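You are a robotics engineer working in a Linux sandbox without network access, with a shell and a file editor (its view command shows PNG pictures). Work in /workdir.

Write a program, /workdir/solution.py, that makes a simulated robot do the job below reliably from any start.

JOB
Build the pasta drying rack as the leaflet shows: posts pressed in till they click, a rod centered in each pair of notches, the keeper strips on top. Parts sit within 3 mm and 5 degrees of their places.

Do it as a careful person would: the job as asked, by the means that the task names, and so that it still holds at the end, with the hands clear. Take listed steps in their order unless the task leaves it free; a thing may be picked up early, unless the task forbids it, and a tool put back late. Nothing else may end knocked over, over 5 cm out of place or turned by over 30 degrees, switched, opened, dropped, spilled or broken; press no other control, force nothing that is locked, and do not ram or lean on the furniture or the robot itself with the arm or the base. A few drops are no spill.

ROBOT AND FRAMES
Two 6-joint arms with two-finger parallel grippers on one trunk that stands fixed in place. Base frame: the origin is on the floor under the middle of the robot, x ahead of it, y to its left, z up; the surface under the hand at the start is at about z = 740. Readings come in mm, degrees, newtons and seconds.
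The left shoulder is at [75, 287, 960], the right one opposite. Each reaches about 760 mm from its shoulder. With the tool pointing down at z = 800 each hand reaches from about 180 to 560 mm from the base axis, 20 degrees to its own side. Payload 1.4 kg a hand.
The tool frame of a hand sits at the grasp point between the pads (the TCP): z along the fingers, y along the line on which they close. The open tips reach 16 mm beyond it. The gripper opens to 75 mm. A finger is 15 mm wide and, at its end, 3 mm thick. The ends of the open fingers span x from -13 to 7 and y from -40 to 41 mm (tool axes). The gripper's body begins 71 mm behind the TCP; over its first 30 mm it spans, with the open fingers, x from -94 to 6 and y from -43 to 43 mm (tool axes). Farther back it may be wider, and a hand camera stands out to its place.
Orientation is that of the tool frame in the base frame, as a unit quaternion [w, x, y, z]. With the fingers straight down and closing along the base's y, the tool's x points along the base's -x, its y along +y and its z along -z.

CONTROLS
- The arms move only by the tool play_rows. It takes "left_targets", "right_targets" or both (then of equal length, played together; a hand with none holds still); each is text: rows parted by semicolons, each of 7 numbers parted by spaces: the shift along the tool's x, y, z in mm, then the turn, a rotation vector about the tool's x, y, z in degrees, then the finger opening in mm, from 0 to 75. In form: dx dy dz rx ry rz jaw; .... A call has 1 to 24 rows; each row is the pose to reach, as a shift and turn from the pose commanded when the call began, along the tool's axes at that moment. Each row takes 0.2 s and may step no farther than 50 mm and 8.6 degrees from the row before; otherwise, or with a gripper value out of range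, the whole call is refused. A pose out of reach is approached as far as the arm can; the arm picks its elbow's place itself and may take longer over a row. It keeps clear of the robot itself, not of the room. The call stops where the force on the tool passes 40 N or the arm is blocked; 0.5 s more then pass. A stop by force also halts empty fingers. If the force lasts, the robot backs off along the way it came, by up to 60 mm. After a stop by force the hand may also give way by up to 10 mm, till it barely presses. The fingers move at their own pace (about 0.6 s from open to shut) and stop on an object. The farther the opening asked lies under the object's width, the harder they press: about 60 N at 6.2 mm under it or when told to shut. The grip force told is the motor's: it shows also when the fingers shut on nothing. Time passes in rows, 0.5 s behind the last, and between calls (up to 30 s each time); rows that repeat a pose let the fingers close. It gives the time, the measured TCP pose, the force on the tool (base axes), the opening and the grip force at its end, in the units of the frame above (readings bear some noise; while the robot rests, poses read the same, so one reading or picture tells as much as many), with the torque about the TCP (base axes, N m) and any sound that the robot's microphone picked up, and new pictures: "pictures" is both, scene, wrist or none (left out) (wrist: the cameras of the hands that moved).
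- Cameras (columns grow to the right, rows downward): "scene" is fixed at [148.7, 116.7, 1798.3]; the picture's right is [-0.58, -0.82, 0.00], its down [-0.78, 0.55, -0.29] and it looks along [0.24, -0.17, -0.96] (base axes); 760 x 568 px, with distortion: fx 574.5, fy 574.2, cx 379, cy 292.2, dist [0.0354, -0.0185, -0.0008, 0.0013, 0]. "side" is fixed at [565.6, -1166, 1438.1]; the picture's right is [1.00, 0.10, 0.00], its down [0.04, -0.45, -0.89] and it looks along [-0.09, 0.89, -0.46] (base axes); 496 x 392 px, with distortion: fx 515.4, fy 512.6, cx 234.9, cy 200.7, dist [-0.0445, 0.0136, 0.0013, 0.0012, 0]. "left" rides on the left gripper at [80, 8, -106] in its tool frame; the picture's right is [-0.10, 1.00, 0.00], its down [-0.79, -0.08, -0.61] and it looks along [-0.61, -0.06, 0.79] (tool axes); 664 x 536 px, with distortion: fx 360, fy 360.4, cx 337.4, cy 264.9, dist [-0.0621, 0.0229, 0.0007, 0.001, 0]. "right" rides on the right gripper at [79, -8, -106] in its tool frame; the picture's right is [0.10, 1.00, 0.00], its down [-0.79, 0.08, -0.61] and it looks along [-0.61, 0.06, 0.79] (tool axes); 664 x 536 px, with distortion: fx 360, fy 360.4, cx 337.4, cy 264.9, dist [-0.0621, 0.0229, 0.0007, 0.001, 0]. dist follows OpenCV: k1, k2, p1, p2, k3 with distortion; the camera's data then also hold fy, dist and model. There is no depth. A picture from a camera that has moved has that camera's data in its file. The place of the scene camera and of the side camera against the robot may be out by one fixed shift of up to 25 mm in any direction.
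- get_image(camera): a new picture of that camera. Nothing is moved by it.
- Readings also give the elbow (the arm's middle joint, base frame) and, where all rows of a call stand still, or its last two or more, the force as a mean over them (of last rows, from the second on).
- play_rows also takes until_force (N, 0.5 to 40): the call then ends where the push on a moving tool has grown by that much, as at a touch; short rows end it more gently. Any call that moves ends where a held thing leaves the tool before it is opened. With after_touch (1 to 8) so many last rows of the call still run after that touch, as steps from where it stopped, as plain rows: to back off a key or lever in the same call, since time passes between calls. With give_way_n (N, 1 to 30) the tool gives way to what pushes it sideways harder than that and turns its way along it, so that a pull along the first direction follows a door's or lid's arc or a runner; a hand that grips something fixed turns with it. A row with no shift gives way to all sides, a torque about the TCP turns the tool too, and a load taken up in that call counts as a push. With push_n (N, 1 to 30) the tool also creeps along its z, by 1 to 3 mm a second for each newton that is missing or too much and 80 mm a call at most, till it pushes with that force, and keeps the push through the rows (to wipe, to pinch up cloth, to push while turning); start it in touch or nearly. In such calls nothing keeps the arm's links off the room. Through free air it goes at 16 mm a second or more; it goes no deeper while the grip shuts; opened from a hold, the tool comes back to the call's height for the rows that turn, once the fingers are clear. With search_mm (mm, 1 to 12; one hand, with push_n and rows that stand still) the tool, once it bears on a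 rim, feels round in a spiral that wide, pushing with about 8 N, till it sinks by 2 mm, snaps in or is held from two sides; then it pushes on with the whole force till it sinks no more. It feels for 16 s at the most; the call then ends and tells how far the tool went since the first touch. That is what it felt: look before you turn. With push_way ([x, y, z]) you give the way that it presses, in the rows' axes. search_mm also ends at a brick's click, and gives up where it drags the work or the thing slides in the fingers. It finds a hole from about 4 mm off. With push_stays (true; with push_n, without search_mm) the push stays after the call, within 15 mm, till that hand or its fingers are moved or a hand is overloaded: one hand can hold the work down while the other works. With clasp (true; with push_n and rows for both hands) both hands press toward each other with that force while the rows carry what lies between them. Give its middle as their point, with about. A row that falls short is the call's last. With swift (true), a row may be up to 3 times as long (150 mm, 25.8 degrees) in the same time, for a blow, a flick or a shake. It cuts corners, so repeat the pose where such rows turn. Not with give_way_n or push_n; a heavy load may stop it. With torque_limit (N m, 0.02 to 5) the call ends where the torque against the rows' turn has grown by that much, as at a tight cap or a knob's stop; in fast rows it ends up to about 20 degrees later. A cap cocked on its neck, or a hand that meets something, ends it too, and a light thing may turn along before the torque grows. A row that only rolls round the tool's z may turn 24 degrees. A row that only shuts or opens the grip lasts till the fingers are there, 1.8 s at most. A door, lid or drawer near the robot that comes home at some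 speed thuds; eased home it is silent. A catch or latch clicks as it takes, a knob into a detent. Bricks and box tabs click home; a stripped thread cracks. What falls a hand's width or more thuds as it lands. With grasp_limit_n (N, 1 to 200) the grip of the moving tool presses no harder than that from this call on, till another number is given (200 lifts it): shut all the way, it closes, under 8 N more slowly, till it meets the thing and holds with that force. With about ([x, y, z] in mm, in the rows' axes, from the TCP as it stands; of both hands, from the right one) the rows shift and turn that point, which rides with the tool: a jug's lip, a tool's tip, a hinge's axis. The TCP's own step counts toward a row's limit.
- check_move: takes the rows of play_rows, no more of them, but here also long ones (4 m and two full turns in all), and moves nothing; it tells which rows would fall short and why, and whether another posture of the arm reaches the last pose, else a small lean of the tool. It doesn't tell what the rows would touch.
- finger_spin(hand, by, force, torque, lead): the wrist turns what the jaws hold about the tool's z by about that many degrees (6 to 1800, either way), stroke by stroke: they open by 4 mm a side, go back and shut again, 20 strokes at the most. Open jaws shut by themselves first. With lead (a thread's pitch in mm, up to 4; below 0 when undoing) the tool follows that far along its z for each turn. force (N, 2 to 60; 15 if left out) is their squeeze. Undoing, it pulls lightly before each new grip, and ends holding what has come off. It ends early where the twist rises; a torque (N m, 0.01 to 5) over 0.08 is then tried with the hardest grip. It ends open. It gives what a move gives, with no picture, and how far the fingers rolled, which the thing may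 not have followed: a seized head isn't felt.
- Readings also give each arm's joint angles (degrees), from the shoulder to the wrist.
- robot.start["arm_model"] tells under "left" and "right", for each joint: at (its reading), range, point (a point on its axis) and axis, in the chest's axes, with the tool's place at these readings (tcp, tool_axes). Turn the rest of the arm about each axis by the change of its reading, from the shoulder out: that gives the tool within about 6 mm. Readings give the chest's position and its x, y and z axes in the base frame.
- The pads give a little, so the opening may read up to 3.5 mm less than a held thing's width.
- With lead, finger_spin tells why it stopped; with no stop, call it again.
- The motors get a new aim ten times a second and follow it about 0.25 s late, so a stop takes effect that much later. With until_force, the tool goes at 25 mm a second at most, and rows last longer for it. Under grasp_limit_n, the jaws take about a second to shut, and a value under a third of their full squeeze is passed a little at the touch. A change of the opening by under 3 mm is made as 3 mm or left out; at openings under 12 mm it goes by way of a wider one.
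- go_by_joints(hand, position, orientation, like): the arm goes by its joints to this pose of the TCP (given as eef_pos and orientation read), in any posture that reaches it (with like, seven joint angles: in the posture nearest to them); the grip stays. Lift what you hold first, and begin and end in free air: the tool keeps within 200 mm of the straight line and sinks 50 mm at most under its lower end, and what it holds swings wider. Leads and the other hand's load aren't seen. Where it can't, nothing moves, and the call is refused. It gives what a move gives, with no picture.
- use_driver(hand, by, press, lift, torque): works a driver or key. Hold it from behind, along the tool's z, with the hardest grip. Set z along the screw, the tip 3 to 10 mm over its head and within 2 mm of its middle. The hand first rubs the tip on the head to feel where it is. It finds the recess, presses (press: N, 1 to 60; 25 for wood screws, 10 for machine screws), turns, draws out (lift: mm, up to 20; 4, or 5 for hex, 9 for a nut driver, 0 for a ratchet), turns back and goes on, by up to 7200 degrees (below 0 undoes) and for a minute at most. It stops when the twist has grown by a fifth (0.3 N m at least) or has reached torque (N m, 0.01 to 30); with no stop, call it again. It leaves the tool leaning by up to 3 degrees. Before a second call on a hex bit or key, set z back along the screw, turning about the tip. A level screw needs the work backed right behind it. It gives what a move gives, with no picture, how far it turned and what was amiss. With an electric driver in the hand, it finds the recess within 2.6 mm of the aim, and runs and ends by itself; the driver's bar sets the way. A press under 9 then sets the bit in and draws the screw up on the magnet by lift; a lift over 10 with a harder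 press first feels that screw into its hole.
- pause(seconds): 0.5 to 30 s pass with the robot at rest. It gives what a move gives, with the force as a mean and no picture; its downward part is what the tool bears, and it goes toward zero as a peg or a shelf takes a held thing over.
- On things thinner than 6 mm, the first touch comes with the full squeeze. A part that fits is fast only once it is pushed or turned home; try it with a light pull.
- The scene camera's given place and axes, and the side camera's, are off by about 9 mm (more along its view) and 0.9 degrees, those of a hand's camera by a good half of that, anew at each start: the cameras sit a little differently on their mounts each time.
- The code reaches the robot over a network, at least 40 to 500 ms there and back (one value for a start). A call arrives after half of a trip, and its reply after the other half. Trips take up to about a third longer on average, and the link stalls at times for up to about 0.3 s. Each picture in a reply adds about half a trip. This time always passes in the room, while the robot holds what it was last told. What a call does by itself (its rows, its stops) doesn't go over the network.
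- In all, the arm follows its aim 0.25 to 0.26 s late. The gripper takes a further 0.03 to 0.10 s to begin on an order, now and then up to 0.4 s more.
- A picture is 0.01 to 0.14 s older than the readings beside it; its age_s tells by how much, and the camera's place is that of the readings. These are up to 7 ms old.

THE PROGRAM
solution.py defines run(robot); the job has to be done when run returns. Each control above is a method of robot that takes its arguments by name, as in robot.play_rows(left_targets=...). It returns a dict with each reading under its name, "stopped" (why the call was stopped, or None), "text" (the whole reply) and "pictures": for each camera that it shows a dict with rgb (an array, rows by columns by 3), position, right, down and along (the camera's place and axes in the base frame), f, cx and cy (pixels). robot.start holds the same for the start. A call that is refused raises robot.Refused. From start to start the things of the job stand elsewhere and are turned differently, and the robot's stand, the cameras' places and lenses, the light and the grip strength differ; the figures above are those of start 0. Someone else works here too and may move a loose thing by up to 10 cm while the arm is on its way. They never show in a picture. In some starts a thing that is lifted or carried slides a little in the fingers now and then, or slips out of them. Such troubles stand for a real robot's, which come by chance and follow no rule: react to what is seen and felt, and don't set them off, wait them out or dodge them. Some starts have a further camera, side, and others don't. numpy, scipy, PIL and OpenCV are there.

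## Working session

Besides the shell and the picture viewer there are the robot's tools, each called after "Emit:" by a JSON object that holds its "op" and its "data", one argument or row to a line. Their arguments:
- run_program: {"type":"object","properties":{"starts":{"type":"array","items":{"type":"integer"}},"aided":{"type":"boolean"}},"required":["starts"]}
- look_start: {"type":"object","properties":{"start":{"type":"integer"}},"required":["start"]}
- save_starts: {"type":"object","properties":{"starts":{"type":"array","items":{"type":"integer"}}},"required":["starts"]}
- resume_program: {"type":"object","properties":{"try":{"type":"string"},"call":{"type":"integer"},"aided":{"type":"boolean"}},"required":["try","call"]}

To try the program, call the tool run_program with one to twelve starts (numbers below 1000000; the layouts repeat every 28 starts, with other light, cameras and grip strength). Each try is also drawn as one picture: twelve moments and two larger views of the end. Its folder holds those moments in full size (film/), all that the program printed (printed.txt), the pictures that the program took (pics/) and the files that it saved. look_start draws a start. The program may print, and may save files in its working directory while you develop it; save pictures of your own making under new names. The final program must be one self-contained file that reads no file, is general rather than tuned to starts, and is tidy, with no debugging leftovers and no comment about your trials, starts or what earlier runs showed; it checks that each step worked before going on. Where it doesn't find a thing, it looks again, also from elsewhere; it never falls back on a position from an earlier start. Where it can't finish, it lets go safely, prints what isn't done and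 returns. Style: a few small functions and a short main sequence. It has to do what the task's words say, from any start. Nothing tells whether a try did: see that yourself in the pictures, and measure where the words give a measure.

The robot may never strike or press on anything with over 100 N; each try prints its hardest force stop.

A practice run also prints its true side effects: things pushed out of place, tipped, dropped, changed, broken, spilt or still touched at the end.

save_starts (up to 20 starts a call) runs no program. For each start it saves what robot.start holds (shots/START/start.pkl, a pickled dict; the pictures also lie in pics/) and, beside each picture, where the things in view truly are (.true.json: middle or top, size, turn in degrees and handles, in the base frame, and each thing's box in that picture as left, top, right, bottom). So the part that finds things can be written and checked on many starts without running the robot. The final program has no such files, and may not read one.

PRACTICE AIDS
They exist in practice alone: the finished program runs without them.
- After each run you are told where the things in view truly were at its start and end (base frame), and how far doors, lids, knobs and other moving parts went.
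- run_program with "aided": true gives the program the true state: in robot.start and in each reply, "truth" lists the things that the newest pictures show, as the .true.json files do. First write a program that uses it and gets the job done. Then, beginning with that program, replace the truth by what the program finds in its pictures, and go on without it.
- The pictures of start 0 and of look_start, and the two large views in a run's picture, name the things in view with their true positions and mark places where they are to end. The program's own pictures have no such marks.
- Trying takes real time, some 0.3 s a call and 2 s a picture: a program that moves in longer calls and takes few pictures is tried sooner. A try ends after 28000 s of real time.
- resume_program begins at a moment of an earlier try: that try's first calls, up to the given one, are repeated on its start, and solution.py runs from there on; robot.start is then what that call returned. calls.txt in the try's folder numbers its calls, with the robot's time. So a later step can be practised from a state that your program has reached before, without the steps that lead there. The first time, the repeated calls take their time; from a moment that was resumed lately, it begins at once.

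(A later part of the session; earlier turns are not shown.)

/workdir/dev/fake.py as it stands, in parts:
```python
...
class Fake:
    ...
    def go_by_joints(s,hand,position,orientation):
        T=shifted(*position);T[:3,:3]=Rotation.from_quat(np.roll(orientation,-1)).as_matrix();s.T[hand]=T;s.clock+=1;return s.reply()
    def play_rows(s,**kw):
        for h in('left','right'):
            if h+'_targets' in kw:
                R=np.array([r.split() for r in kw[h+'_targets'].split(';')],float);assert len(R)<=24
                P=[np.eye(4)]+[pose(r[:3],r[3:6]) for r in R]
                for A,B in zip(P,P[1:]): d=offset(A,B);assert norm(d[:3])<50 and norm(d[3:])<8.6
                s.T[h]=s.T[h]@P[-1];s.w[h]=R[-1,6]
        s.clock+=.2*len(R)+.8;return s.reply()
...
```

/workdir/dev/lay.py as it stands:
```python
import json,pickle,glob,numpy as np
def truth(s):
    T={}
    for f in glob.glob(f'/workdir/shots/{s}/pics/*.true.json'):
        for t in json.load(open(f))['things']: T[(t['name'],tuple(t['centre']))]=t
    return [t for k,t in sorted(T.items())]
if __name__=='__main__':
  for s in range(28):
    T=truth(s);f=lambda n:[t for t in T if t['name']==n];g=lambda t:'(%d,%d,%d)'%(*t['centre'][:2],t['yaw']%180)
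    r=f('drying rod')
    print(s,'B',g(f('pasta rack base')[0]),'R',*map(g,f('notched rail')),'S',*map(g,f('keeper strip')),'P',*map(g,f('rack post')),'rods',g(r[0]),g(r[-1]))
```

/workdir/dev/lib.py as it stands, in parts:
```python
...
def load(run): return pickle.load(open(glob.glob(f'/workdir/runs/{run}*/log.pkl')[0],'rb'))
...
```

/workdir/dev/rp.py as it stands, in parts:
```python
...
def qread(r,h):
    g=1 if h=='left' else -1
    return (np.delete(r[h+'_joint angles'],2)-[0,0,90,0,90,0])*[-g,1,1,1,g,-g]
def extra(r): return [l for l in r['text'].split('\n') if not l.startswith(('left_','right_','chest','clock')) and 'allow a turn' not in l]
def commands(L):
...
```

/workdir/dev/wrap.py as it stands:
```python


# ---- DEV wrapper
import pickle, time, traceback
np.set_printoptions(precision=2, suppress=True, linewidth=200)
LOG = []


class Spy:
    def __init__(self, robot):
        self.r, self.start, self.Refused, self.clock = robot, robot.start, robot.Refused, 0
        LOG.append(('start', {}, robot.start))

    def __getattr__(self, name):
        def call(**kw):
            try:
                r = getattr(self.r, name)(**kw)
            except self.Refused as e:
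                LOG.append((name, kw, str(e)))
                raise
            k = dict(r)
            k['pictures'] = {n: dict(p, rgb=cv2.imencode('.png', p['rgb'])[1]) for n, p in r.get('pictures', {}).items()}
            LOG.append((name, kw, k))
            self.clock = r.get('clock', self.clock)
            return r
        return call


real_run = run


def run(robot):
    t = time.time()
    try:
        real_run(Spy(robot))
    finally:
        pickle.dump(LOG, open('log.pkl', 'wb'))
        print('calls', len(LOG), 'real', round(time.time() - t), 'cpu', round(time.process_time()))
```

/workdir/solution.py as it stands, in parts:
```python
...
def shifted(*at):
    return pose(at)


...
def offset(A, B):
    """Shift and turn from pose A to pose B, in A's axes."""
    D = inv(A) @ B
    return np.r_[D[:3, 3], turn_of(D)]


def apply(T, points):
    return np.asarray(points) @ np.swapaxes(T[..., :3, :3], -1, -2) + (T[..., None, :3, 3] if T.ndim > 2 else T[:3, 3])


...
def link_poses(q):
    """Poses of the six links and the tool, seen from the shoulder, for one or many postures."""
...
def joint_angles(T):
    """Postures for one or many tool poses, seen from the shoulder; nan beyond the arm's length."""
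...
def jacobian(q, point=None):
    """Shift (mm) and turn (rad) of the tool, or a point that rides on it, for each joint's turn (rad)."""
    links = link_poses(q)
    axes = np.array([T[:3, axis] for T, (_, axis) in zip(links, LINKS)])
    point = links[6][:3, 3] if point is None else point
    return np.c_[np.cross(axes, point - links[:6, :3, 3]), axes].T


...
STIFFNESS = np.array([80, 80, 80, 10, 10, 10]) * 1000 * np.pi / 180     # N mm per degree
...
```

```bash
cd /workdir; grep -v -e '^   ' runs/011_start8/printed.txt | cut -c1-260 | head -70; cat dev/rp.py dev/lib.py dev/fake.py; cat /tmp/dry.txt | cut -c1-330 | tail -12
```

```text
  watch left 311 3.9
  watch left 321 3.6
  watch left 224 3.6
  watch left 136 3.5
  watch left 847 3.6
  watch right 649 4.0
  watch right 693 3.6
  watch right 154 3.6
  watch right 175 3.6
  watch right 696 3.5
fill post [160.  62.] right 3.3 [175.   0.   0.] [-0.5   0.   -0.87] t 94.2
  watch left 187 3.7
  confirm post ('right', 'scene') [[123, 123], [52, 50]]
  grasp miss [ 1.54  0.32 -0.3  -0.12  0.28  0.41]
  shut [ 1.46 -0.1   0.04 -0.12  0.27  0.3 ] 20.5
  confirm post ('left', 'right', 'scene') [[118, 105], [78, 54], [5, 0]]
  over [ 0.24 -0.76 21.41] [-0.   0.   0.1] [148.33  -0.8   89.08]
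  down [ 0.27 -0.49  1.94] [-0.31 -0.08 -0.03] [-0.8 -1.9  2.2]
  press 6.5 [-4.3 -4.7  6.5] False [-0.45 -2.01 -0.85]
trouble: a move ended early: stopped in row 3 (right hand): the arm was blocked; the commanded pose is now the measured one
fill post [160.  62.] right 0.2 [173.03  -0.08   0.92] [-0.51  0.   -0.86] t 138.8
  watch left 0 14.1
  confirm post ('left', 'right', 'scene') [[118, 0], [95, 41], [0, 0]]
  confirm post ('left', 'right', 'scene') [[111, 102], [97, 66], [0, 0]]
  over [ -3.34 -34.     2.98] [-2.09  4.84  0.12] [137.4   -0.64 105.78]
  down [ -1.02 -30.32   1.83] [-2.19  3.48  0.32] [ 4.7 -1.8  4.3]
  press 6.5 [ 2.1 -6.3 10.1] False [ -2.53 -31.69  -0.87]
  press 13.0 [-1.6 -9.8 14.9] False [ -4.14 -32.99  -3.67]
trouble: a move ended early: stopped in row 3 (right hand): the arm was blocked; the commanded pose is now the measured one
fill post [160.  62.] right 1.5 [173.4    0.     1.02] [-0.61  0.   -0.8 ] t 162.4
  watch left 0 2.1
  confirm post ('left', 'right', 'scene') [[132, 7], [85, 47], [0, 0]]
  confirm post ('left', 'right', 'scene') [[122, 106], [94, 77], [0, 0]]
trouble: out of the right arm's reach
aside post right 0.0 [ 482.31 -117.39  766.88] 2.4
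  watch left None inf
  confirm post ('left', 'right', 'scene') [[0, 0], [91, 0], [20, 0]]
  confirm post ('left', 'right', 'scene') [[0, 0], [104, 88], [20, 15]]
  over [-7.66  7.59 14.51] [ 0.37  0.85 -1.45] [115.54   0.95 134.32]
  down [3.51 7.48 7.32] [ 0.79 -1.01 -0.3 ] [2.3 3.2 3.9]
  confirm post ('left', 'right', 'scene') [[0, 0], [102, 93], [18, 2]]
  over [-10.74   1.96  17.14] [ 0.42  1.43 -0.79] [114.59   1.32 135.32]
  down [-0.87  6.55  6.45] [ 1.   -0.31  0.2 ] [2.1 1.9 2.1]
  confirm post ('left', 'right', 'scene') [[0, 0], [111, 101], [17, 2]]
  over [-4.51 -1.01 16.86] [ 0.02  0.76 -0.27] [111.26   2.85 137.58]
  down [3.44 2.66 8.32] [ 0.06 -0.69  0.04] [0.7 1.  0.3]
  confirm post ('left', 'right', 'scene') [[0, 0], [114, 102], [17, 2]]
  over [-5.02 -2.45 18.62] [-0.23  0.88  0.06] [110.65   3.31 138.22]
  down [6.78 3.56 7.5 ] [ 0.42 -1.45  0.28] [3.5 2.1 0. ]
  confirm post ('left', 'right', 'scene') [[0, 0], [114, 105], [16, 9]]
  over [-5.22 -2.48 18.74] [0.13 0.88 0.07] [110.21   3.5  138.58]
  down [5.99 2.91 8.33] [ 0.19 -1.09  0.06] [-0.1  0.1  0.8]
  confirm post ('left', 'right', 'scene') [[0, 0], [116, 106], [16, 8]]
  over [-3.64 -0.9  18.55] [0.25 0.4  0.1 ] [108.88   3.36 139.89]
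  down [8.46 2.18 8.63] [ 0.02 -1.63  0.12] [ 1.3  1.1 -0.2]
  confirm post ('left', 'right', 'scene') [[0, 0], [113, 101], [17, 10]]
  over [ 2.51 -1.37 23.21] [ 0.13 -0.43 -0.02] [108.55   3.19 140.34]
  down [17.47  2.91  9.12] [-0.1  -2.81  0.05] [-1.1 -0.9 -1.8]
  confirm post ('left', 'right', 'scene') [[0, 0], [113, 99], [16, 14]]
  over [ 2.44  1.62 21.21] [ 0.13 -0.18  0.06] [109.1    3.1  139.92]
  down [13.06  8.44  9.16] [ 0.37 -1.98  0.08] [2.9 0.4 0. ]
  confirm post ('left', 'right', 'scene') [[0, 0], [112, 100], [16, 6]]
  over [12.26  3.03 25.09] [ 0.48 -1.75  0.15] [108.77   3.   140.35]
  down [22.99  7.97 14.27] [ 0.41 -3.75 -0.05] [ 0.7  0.4 -1.9]
  confirm post ('left', 'right', 'scene') [[0, 0], [113, 105], [17, 8]]
  over [ 8.42  7.76 24.94] [ 0.33 -1.75 -0.07] [109.18   2.84 139.99]
  down [19.41 12.51 13.9 ] [ 0.2  -3.91  0.13] [ 3.  0. -2.]
trouble: a post does not go in
aside post right 0.0 [ 482.12 -117.1   766.92] 2.4
  watch left 360 8.1
from lib import *
def qread(r,h):
    g=1 if h=='left' else -1
    return (np.delete(r[h+'_joint angles'],2)-[0,0,90,0,90,0])*[-g,1,1,1,g,-g]
def extra(r): return [l for l in r['text'].split('\n') if not l.startswith(('left_','right_','chest','clock')) and 'allow a turn' not in l]
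def commands(L):
    cmd={}
    for i,(n,kw,r) in enumerate(L):
        if n=='go_by_joints':
            T=shifted(*kw['position']);T[:3,:3]=Rotation.from_quat(np.roll(kw['orientation'],-1)).as_matrix();cmd[kw['hand']]=T
        if n=='play_rows':
            for h in('left','right'):
                if h+'_targets' in kw:
                    R=np.array([x.split() for x in kw[h+'_targets'].split(';')],float);P=np.array([cmd[h]@pose(x[:3],x[3:6]) for x in R]);cmd[h]=P[-1]
                    yield i,h,joint_angles(shifted(-60,-300*(1 if h=='left' else -1),-960)@P),P,r
import glob,pickle,os
import numpy as np
np.set_printoptions(precision=2,suppress=True,linewidth=200)
for f in sorted(glob.glob('/workdir/src/[a-y]_*.py')): exec(compile(open(f).read(),f,'exec'))
def load(run): return pickle.load(open(glob.glob(f'/workdir/runs/{run}*/log.pkl')[0],'rb'))
def save(im,name='m'): cv2.imwrite(f'/workdir/pics/{name}.png',im[...,::-1])
def shot(s): return pickle.load(open(f'/workdir/shots/{s}/start.pkl','rb'))
def grid(ims,cols):
    h=max(i.shape[0] for i in ims);w=max(i.shape[1] for i in ims)
    L=[np.pad(i,((0,h-i.shape[0]),(0,w-i.shape[1]),(0,0))) for i in ims]
    while len(L)%cols: L.append(L[0]*0)
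    return np.vstack([np.hstack(L[i:i+cols]) for i in range(0,len(L),cols)])
def gamma(im,g=.6): return (255*(im/255.)**g).astype(np.uint8)
def pics(run):
    L=load(run);out=[]
    for i,(n,kw,r) in enumerate(L):
        if isinstance(r,dict):
            for c,p in r.get('pictures',{}).items():
                if p['rgb'].ndim<3: p['rgb']=cv2.imdecode(p['rgb'],1)
                out.append((i,c,p))
    return out
"""kinematic stand-in for the robot, to catch plain errors"""
from lib import *
import lay
class Fake:
    class Refused(Exception): pass
    def __init__(s,n):
        s.start=shot(n);s.start['truth']=lay.truth(n);s.T={};s.w={};s.clock=0
        for h in('left','right'):
            o=s.start[h+'_orientation'];T=shifted(*s.start[h+'_eef_pos']);T[:3,:3]=Rotation.from_quat(o[1:]+o[:1]).as_matrix();s.T[h]=T;s.w[h]=75
    def reply(s):
        r=dict(text='',stopped=None,clock=s.clock,pictures={})
        for h,g in(('left',1),('right',-1)):
            q=joint_angles(shifted(-60,-300*g,-960)@s.T[h]);assert leeway(q)>-.5,q
            r[h+'_joint angles']=np.insert(q*[-g,1,1,1,g,-g]+[0,0,90,0,90,0],2,0);r[h+'_eef_pos']=s.T[h][:3,3].tolist();r[h+'_gripper_width']=s.w[h];r[h+'_contact_force']=[0,0,0]
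        return r
    def go_by_joints(s,hand,position,orientation):
        T=shifted(*position);T[:3,:3]=Rotation.from_quat(np.roll(orientation,-1)).as_matrix();s.T[hand]=T;s.clock+=1;return s.reply()
    def play_rows(s,**kw):
        for h in('left','right'):
            if h+'_targets' in kw:
                R=np.array([r.split() for r in kw[h+'_targets'].split(';')],float);assert len(R)<=24
                P=[np.eye(4)]+[pose(r[:3],r[3:6]) for r in R]
                for A,B in zip(P,P[1:]): d=offset(A,B);assert norm(d[:3])<50 and norm(d[3:])<8.6
                s.T[h]=s.T[h]@P[-1];s.w[h]=R[-1,6]
        s.clock+=.2*len(R)+.8;return s.reply()
    def get_image(s,camera):
        s.clock+=.5;p=s.start['pictures'][camera];return dict(pictures={camera:dict(p,rgb=p['rgb']*0)})
7 ok cpu 20 sim 765 r3.5 r1.2 r4.2 r1.0 l3.7 l2.3 l1.1 l1.1 l1.1 l1.1 l1.1 l1.1 l1.2 l1.4 l1.8 r5.2 r2.5 | 2 aside []
8 ok cpu 40 sim 799 r3.3 r0.9 r3.0 r0.9 l3.8 l2.2 l1.6 l1.5 l1.4 l1.4 l1.4 l1.6 l1.7 l1.9 l2.3 r4.3 r2.0 | 2 aside []
9 ok cpu 18 sim 756 r3.8 r0.9 r4.1 r1.0 l4.0 r1.9 l1.1 l1.1 l1.1 l1.1 l1.1 l1.1 l1.2 l1.3 l1.7 l5.8 r2.1 | 2 aside []
10 FAIL no free way for the right arm cpu 4 sim 9  | 0 aside []
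11 FAIL no way to bring a rod to its place cpu 96 sim 607 l4.1 r1.0 r4.6 r1.2 l4.7 l2.6 l1.1 l1.1 l1.1 l1.3 l1.8 l2.0 l4.7 | 2 aside ['trouble: no way to bring a rod to its place', 'trouble: no way to bring a rod to its place', 'trouble: no way to bring a rod to its place']
12 ok cpu 43 sim 774 r1.7 r0.8 r1.6 r1.5 l3.5 r1.8 l2.3 l1.9 l1.7 l1.6 l1.5 l1.5 l1.5 l1.6 l1.9 r3.7 r2.0 | 2 aside []
13 FAIL no free way for the right arm cpu 5 sim 9  | 0 aside []
14 ok cpu 27 sim 760 l2.6 r1.0 l3.9 r1.4 l5.2 r2.9 l1.1 l1.1 l1.1 l1.1 l1.1 l1.2 l1.3 l1.6 l1.9 l5.8 l4.0 | 2 aside []
15 ok cpu 35 sim 767 r2.4 r0.8 r2.6 r0.9 l3.7 l2.0 l1.7 l1.4 l1.4 l1.3 l1.3 l1.4 l1.6 l1.6 l2.3 r3.9 r1.9 | 2 aside []
16 FAIL no way to bring a rod to its place cpu 57 sim 647 l2.4 r0.9 l2.6 r1.0 l5.6 r2.7 l1.4 l1.4 l1.4 l1.5 l1.6 l1.8 l2.9 l3.2 | 2 aside ['trouble: no way to bring a rod to its place', 'trouble: no way to bring a rod to its place', 'trouble: no way to bring a rod to its place']
17 FAIL no way to bring a rail to its place cpu 33 sim 258 r1.6 r0.9 r0.9 r2.4 r1.0 r4.7 | 0 aside ['trouble: no free way for the right arm', 'trouble: no way to bring a rail to its place', 'trouble: no way to bring a rail to its place']
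18 FAIL no free way for the right arm cpu 66 sim 114 r4.8 r0.5 r0.5 r0.5 r0.5 | 0 aside ['trouble: no free way for the right arm', 'trouble: no free way for the right arm', 'trouble: no free way for the right arm']
```

View /workdir/start0/pics/000_scene.png

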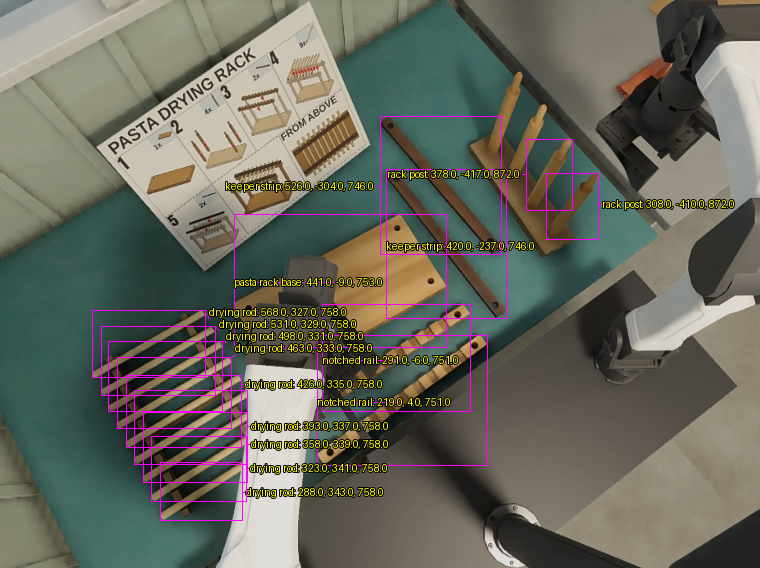

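```bash
cd /workdir/dev; cat > /tmp/a.py <<'E'
from rp import *
L=load('011')
k=[i for i,(n,kw,r) in enumerate(L) if isinstance(r,dict) and r.get('stopped')]
print(k)
for i,h,Q,P,r in commands(L):
    if any(-3<=i-j<=0 for j in k[:2]):
        print(i,h,r['clock'],extra(r))
        q=qread(r,h)
        print('  q',q,'pos',r[h+'_eef_pos'],'F',r[h+'_contact_force'],r.get(h+'_mean force'))
        for a,T in list(zip(Q,P))[-3:]: print('    lead',a-q,T[:3,3]-r[h+'_eef_pos'])
for j in k[:2]:
    for i in (j+1,j+2): print(i,L[i][0],L[i][2]['clock'],extra(L[i][2]),L[i][2]['right_eef_pos'])
print('009')
L=load('009')
for i,h,Q,P,r in commands(L):
    if np.abs(r[h+'_contact_force']).max()>7 or 'snap' in r['text']:
        q=qread(r,h);print(i,h,len(Q),r['clock'],'F',r[h+'_contact_force'],'lead',Q[-1]-q,P[-1][:3,3]-r[h+'_eef_pos'],extra(r))
E
PYTHONPATH=. python /tmp/a.py | cut -c1-400
```

```text
Traceback (most recent call last):
  File "/tmp/a.py", line 1, in <module>
    from rp import *
  File "/workdir/dev/rp.py", line 1, in <module>
    from lib import *
  File "/workdir/dev/lib.py", line 4, in <module>
    for f in sorted(glob.glob('/workdir/src/[a-y]_*.py')): exec(compile(open(f).read(),f,'exec'))
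                                                           ~~~~^^^^^^^^^^^^^^^^^^^^^^^^^^^^^^^^^^
  File "/workdir/src/a_geometry.py", line 10, in <module>
    import cv2
ModuleNotFoundError: No module named 'cv2'
```

```bash
cd /workdir/dev; echo $PYTHONPATH; cp /tmp/a.py a.py; python a.py | cut -c1-400
```

```text
[51, 63]
48 right 131.2 []
  q [ 53.5  43.5 -24.   10.3   6.8   0.3] pos [423.5, 225.1, 969.5] F [-0.1, 0.8, 1.2] None
    lead [-0.23  0.59  0.34 -1.08 -0.42  0.49] [ 4.14 -0.47 -5.73]
    lead [-0.22  0.68  0.49 -1.38 -0.41  0.52] [ 4.25 -0.15 -6.85]
    lead [-0.22  0.68  0.49 -1.38 -0.41  0.52] [ 4.25 -0.15 -6.85]
49 right 133.9 []
  q [ 53.9  44.2 -20.7   6.2   6.6   0.6] pos [420.5, 227.5, 950.0] F [-0.8, -1.9, 2.2] None
    lead [ 0.2   0.88  0.49 -1.49 -0.24  0.28] [-0.22  2.72 -8.49]
    lead [ 0.2   0.93  0.61 -1.65 -0.24  0.28] [-0.24  2.75 -9.39]
    lead [ 0.2   0.93  0.61 -1.65 -0.24  0.28] [-0.24  2.75 -9.39]
50 right 135.5 []
  q [ 53.9  44.7 -21.5   7.1   6.9   0.2] pos [420.2, 228.0, 947.2] F [-4.3, -4.7, 6.5] None
    lead [0.2  1.9  1.06 1.36 0.25 0.07] [ -7.79  -5.54 -31.93]
    lead [0.2  3.22 1.98 4.46 0.07 0.  ] [-16.07 -17.92 -61.3 ]
    lead [0.2  3.22 1.98 4.46 0.07 0.  ] [-16.07 -17.92 -61.3 ]
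51 right 137.6 ['heard: snap', 'stops so far: 1', 'stopped in row 3 (right hand): the arm was blocked; the commanded pose is now the measured one']
  q [ 53.8  44.5 -21.    6.3   6.9   0.2] pos [421.2, 227.9, 949.0] F [-0.8, 0.0, 0.7] None
    lead [ 0.3   3.63  3.75  8.88 -0.13  0.44] [-30.42 -36.7  -89.8 ]
    lead [ 0.3   4.96  4.67 11.98 -0.31  0.37] [ -40.82  -52.02 -115.44]
    lead [ 0.3   4.96  4.67 11.98 -0.31  0.37] [ -40.82  -52.02 -115.44]
60 right 155.6 ['stops so far: 1']
  q [ 53.1  48.  -34.3  26.1   5.2  -0.1] pos [423.0, 208.4, 950.3] F [4.7, -1.8, 4.3] None
    lead [ 2.19 -0.26 -0.16 -6.91  2.68  0.26] [-14.35  35.2   24.12]
    lead [ 2.23 -0.25 -0.03 -7.25  2.72  0.26] [-14.53  36.02  24.06]
    lead [ 2.23 -0.25 -0.03 -7.25  2.72  0.26] [-14.53  36.02  24.06]
61 right 157.4 ['stops so far: 1']
  q [ 53.2  48.2 -34.2  26.2   5.2  -0.3] pos [421.7, 208.2, 947.0] F [2.1, -6.3, 10.1] None
    lead [ 2.13  2.51  0.6  -3.8   2.5  -0.14] [-19.99  24.39 -20.46]
    lead [ 2.13  3.83  1.49 -1.04  2.32 -0.21] [-27.23  12.87 -47.83]
    lead [ 2.13  3.83  1.49 -1.04  2.32 -0.21] [-27.23  12.87 -47.83]
62 right 159.0 ['stops so far: 1']
  q [ 53.3  48.4 -34.3  26.5   5.2  -0.4] pos [420.6, 208.1, 944.0] F [-1.6, -9.8, 14.9] None
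    lead [2.03 5.18 2.62 1.88 2.1  0.34] [-36.03  -1.87 -74.9 ]
    lead [2.03 6.5  3.51 4.64 1.91 0.27] [-45.09 -15.99 -99.02]
    lead [2.03 6.5  3.51 4.64 1.91 0.27] [-45.09 -15.99 -99.02]
63 right 161.2 ['stops so far: 2', 'stopped in row 3 (right hand): the arm was blocked; the commanded pose is now the measured one']
  q [ 53.   47.9 -33.9  26.    4.9  -0.2] pos [423.8, 206.1, 948.3] F [0.3, -1.5, 2.6] None
    lead [ 2.33  8.55  4.14  8.37  1.99 -0.  ] [ -59.74  -31.77 -129.38]
    lead [ 2.33  9.87  5.03 11.13  1.8  -0.07] [ -70.23  -47.97 -149.84]
    lead [ 2.33  9.87  5.03 11.13  1.8  -0.07] [ -70.23  -47.97 -149.84]
52 go_by_joints 138.8 ['stops so far: 1'] [422.2, 227.2, 948.9]
53 play_rows 142.5 ['stops so far: 1'] [423.6, 207.0, 950.5]
64 go_by_joints 162.4 ['stops so far: 2'] [424.7, 205.8, 949.0]
65 play_rows 166.5 ['stops so far: 2'] [410.5, 220.2, 964.7]
009
14 left 24 35.7 F [-8.2, 0.0, -4.0] lead [ 0.26  0.46 -0.37  0.36 -0.5  -0.26] [ 0.48 -0.02  0.04] []
58 right 3 133.5 F [-1.1, -0.1, 7.7] lead [-0.17  2.76  1.17  3.17  0.34  0.32] [-16.75 -11.27 -24.98] []
59 right 3 135.2 F [-0.9, 0.8, 12.2] lead [-0.07  3.69  2.14  4.16  0.18  0.29] [-25.52 -16.82 -35.19] []
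60 right 3 136.7 F [-0.7, 0.5, 17.8] lead [0.38 4.62 3.68 4.13 0.11 0.25] [-34.92 -20.54 -47.62] ['heard: snap']
61 right 3 138.3 F [-1.0, -1.4, 21.8] lead [ 0.28  5.57  4.62  5.02 -0.67  0.32] [-41.82 -28.31 -56.11] []
62 right 3 139.9 F [2.0, 0.1, 24.0] lead [0.19 5.44 5.37 6.28 0.06 0.18] [-51.04 -32.96 -57.91] []
63 right 3 141.5 F [-1.9, -1.2, 32.2] lead [0.29 7.98 6.89 7.24 0.07 0.24] [-66.05 -42.08 -74.35] []
64 right 4 143.3 F [-0.6, 0.6, 18.8] lead [0.4  4.26 3.67 3.54 0.12 0.28] [-32.66 -17.91 -46.  ] []
```

```bash
cd /workdir/dev; head -60 ../runs/011_start8/calls.txt | tail -14 | cut -c1-120; cat > x1.py <<'E'


def run(robot):
    class W: pass
    w = W(); w.robot = robot; w.heard = ''
    start = robot.start
    def q_of(r):
        return (np.delete(r['right_joint angles'], 2) - [0, 0, 90, 0, 90, 0]) * [1, 1, 1, 1, -1, 1]
    root = shifted(60, -300, 960)
    def show(tag, r):
        ex = [l for l in r['text'].split('\n') if not l.startswith(('left_', 'right_', 'chest', 'clock')) and 'allow a turn' not in l]
        print(tag, r['clock'], r['right_eef_pos'], r['right_contact_force'], r.get('right_mean force'), r['right_wrist_torque'], ex)
    def anchor(r):
        T = root @ link_poses(q_of(r))[6]
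        r = robot.go_by_joints(hand='right', position=T[:3, 3].tolist(), orientation=np.roll(Rotation.from_matrix(T[:3, :3]).as_quat(), 1).tolist())
        return T, r
    show('start', start)
    T, r = anchor(start)
    q = q_of(r)
    point = np.array([-8, 0, 8.])
    def cmd(f):
        return root @ link_poses(q + (-f * Z) @ jacobian(q, apply(link_poses(q)[6], (0, 0, 0)))[:3] / STIFFNESS)[6]
    for f in np.arange(3, 30, 1.5):
        G = cmd(f)
        row = ' '.join(f'{v:.3f}' for v in (*offset(T, G), 0))
        r = robot.play_rows(right_targets=';'.join([row] * 3)); T = G
        show(f'f {f} lag {norm(G[:3,3]-r["right_eef_pos"]):.0f} {joint_angles(inv(root)@G)-q_of(r)}', r)
        if r['stopped']: break
    T, r = anchor(r)
    for f in (10, 20, 28, 28):
        r = robot.play_rows(right_targets=';'.join(['0 0 0 0 0 0 0'] * 20), push_n=f, push_way=(T[:3, :3].T @ -Z).tolist())
        show(f'push {f}', r)
    r = robot.pause(seconds=1); show('after', r)
E
cat ../src/[a-y]_*.py x1.py wrap.py > ../solution.py
```

```text
47 129.6 s play_rows
48 131.2 s play_rows
49 133.9 s play_rows
50 135.5 s play_rows
51 137.6 s play_rows
52 138.8 s go_by_joints
53 142.5 s play_rows
54 142.9 s get_image
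55 143.7 s get_image
56 144.4 s get_image
57 148.5 s play_rows
58 150.8 s play_rows
59 153.0 s play_rows
60 155.6 s play_rows
```

Emit:
{"op": "resume_program", "data": {
  "try": "011_start8",
  "call": 49,
  "aided": true
}}

```text
start 8: the program ran to its end; ended at 170 s after 13 calls; force stops 0; side effects: pr post3 is still touched; picture: runs/012_start8/film.png
truly, at the start (base frame, mm): pasta rack base middle [457.0, 60.0, 753.0], turned 80.0 degrees; notched rail middle [295.0, 53.0, 751.0], turned -88.0 degrees; keeper strip middle [424.0, -184.0, 746.0], turned 3.0 degrees; notched rail middle [236.0, 57.0, 751.0], turned -88.0 degrees; keeper strip middle [405.0, -237.0, 746.0], turned -1.0 degrees; drying rod middle [244.0, 370.0, 758.0], turned -84.0 degrees; drying rod middle [279.0, 374.0, 758.0], turned -84.0 degrees; drying rod middle [313.0, 377.0, 758.0], turned -84.0 degrees; drying rod middle [348.0, 381.0, 758.0], turned -84.0 degrees; drying rod middle [381.0, 384.0, 758.0], turned -84.0 degrees; drying rod middle [418.0, 388.0, 758.0], turned -84.0 degrees; drying rod middle [453.0, 392.0, 758.0], turned -84.0 degrees; drying rod middle [485.0, 395.0, 758.0], turned -84.0 degrees; drying rod middle [522.0, 399.0, 758.0], turned -84.0 degrees; rack post middle [365.0, -313.0, 872.0], turned -110.0 degrees; rack post middle [431.0, -337.0, 872.0], turned -110.0 degrees
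truly, at the end (base frame, mm): pasta rack base middle [444.0, 134.0, 763.0], turned 64.0 degrees; notched rail middle [281.0, 54.0, 751.0], turned -92.0 degrees; keeper strip middle [424.0, -184.0, 746.0], turned 3.0 degrees; notched rail middle [236.0, 57.0, 751.0], turned -88.0 degrees; keeper strip middle [405.0, -237.0, 746.0], turned -1.0 degrees; drying rod middle [250.0, 374.0, 758.0], turned -78.0 degrees; drying rod middle [284.0, 381.0, 758.0], turned -78.0 degrees; drying rod middle [318.0, 388.0, 758.0], turned -78.0 degrees; drying rod middle [353.0, 395.0, 758.0], turned -78.0 degrees; drying rod middle [385.0, 402.0, 758.0], turned -78.0 degrees; drying rod middle [414.0, 436.0, 758.0], turned -77.0 degrees; drying rod middle [451.0, 433.0, 758.0], turned -77.0 degrees; drying rod middle [488.0, 423.0, 758.0], turned -78.0 degrees; drying rod middle [524.0, 429.0, 758.0], turned -79.0 degrees; rack post middle [365.0, -313.0, 872.0], turned -110.0 degrees; rack post middle [431.0, -337.0, 872.0], turned -110.0 degrees
start 133.9 [420.6, 227.5, 950.0] [-0.7, -0.3, 2.7] None [-0.24, 0.18, 0.05] []
f 3.0 lag 32 [ 0.2   1.23  0.93  3.1  -0.27  0.05] 136.7 [421.9, 226.1, 949.2] [0.3, 0.9, 3.1] [0.03, -0.06, 3.51] [-0.02, 0.02, -0.03] []
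f 4.5 lag 48 [ 0.3   1.79  1.4   4.6  -0.45  0.13] 138.3 [422.2, 225.6, 948.0] [-2.8, -1.9, 3.7] [-3.41, -3.71, 3.22] [0.12, -0.03, -0.05] []
f 6.0 lag 64 [ 0.3   2.46  1.87  6.1  -0.53  0.1 ] 139.9 [421.8, 225.5, 947.5] [-2.0, -0.9, 5.4] [-1.95, -2.54, 4.7] [0.04, -0.07, -0.02] []
f 7.5 lag 79 [ 0.1   3.12  2.24  7.7  -0.52  0.08] 141.5 [420.9, 225.9, 946.7] [1.3, 1.7, 8.4] [1.22, 1.99, 7.71] [-0.04, 0.01, 0.02] []
f 9.0 lag 95 [ 0.1   3.89  2.3   9.6  -0.6   0.05] 143.1 [420.3, 225.7, 946.2] [1.9, 3.9, 8.3] [3.28, 4.04, 9.12] [-0.09, 0.0, -0.03] []
f 10.5 lag 119 [ 0.1   4.75  2.87 12.5  -0.78 -0.17] 145.2 [422.3, 229.1, 953.0] [0.3, 0.5, -0.1] [0.52, 0.3, 10.05] [0.18, -0.09, -0.02] ['stops so far: 1', 'stopped in row 3 (right hand): the arm was blocked; the commanded pose is now the measured one']
push 10 151.5 [427.7, 237.8, 947.3] [-1.2, -3.7, 8.3] [-0.29, -0.72, 6.64] [-0.27, 0.31, -0.04] ['stops so far: 1']
push 20 157.0 [443.2, 265.9, 949.1] [0.1, 0.3, 0.3] [-4.72, -6.52, 12.65] [0.19, 0.01, -0.08] ['stops so far: 2', 'stopped in row 20 (right hand): the arm was blocked; the commanded pose is now the measured one']
push 28 162.0 [459.7, 298.9, 945.6] [-6.4, -10.4, 8.5] [-9.29, -13.33, 7.25] [0.15, 0.33, -0.06] ['stops so far: 2']
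push 28 167.5 [475.6, 331.5, 950.7] [-6.1, -9.5, 1.2] [-8.43, -11.81, 11.52] [0.29, 0.11, -0.1] ['stops so far: 3', 'stopped in row 20 (right hand): the arm was blocked; the commanded pose is now the measured one']
after 169.5 [476.3, 331.8, 951.4] [-4.7, -6.4, 1.1] [-4.71, -6.16, 0.81] [0.31, 0.04, -0.05] ['stops so far: 3']
calls 14 real 65 cpu 0
```

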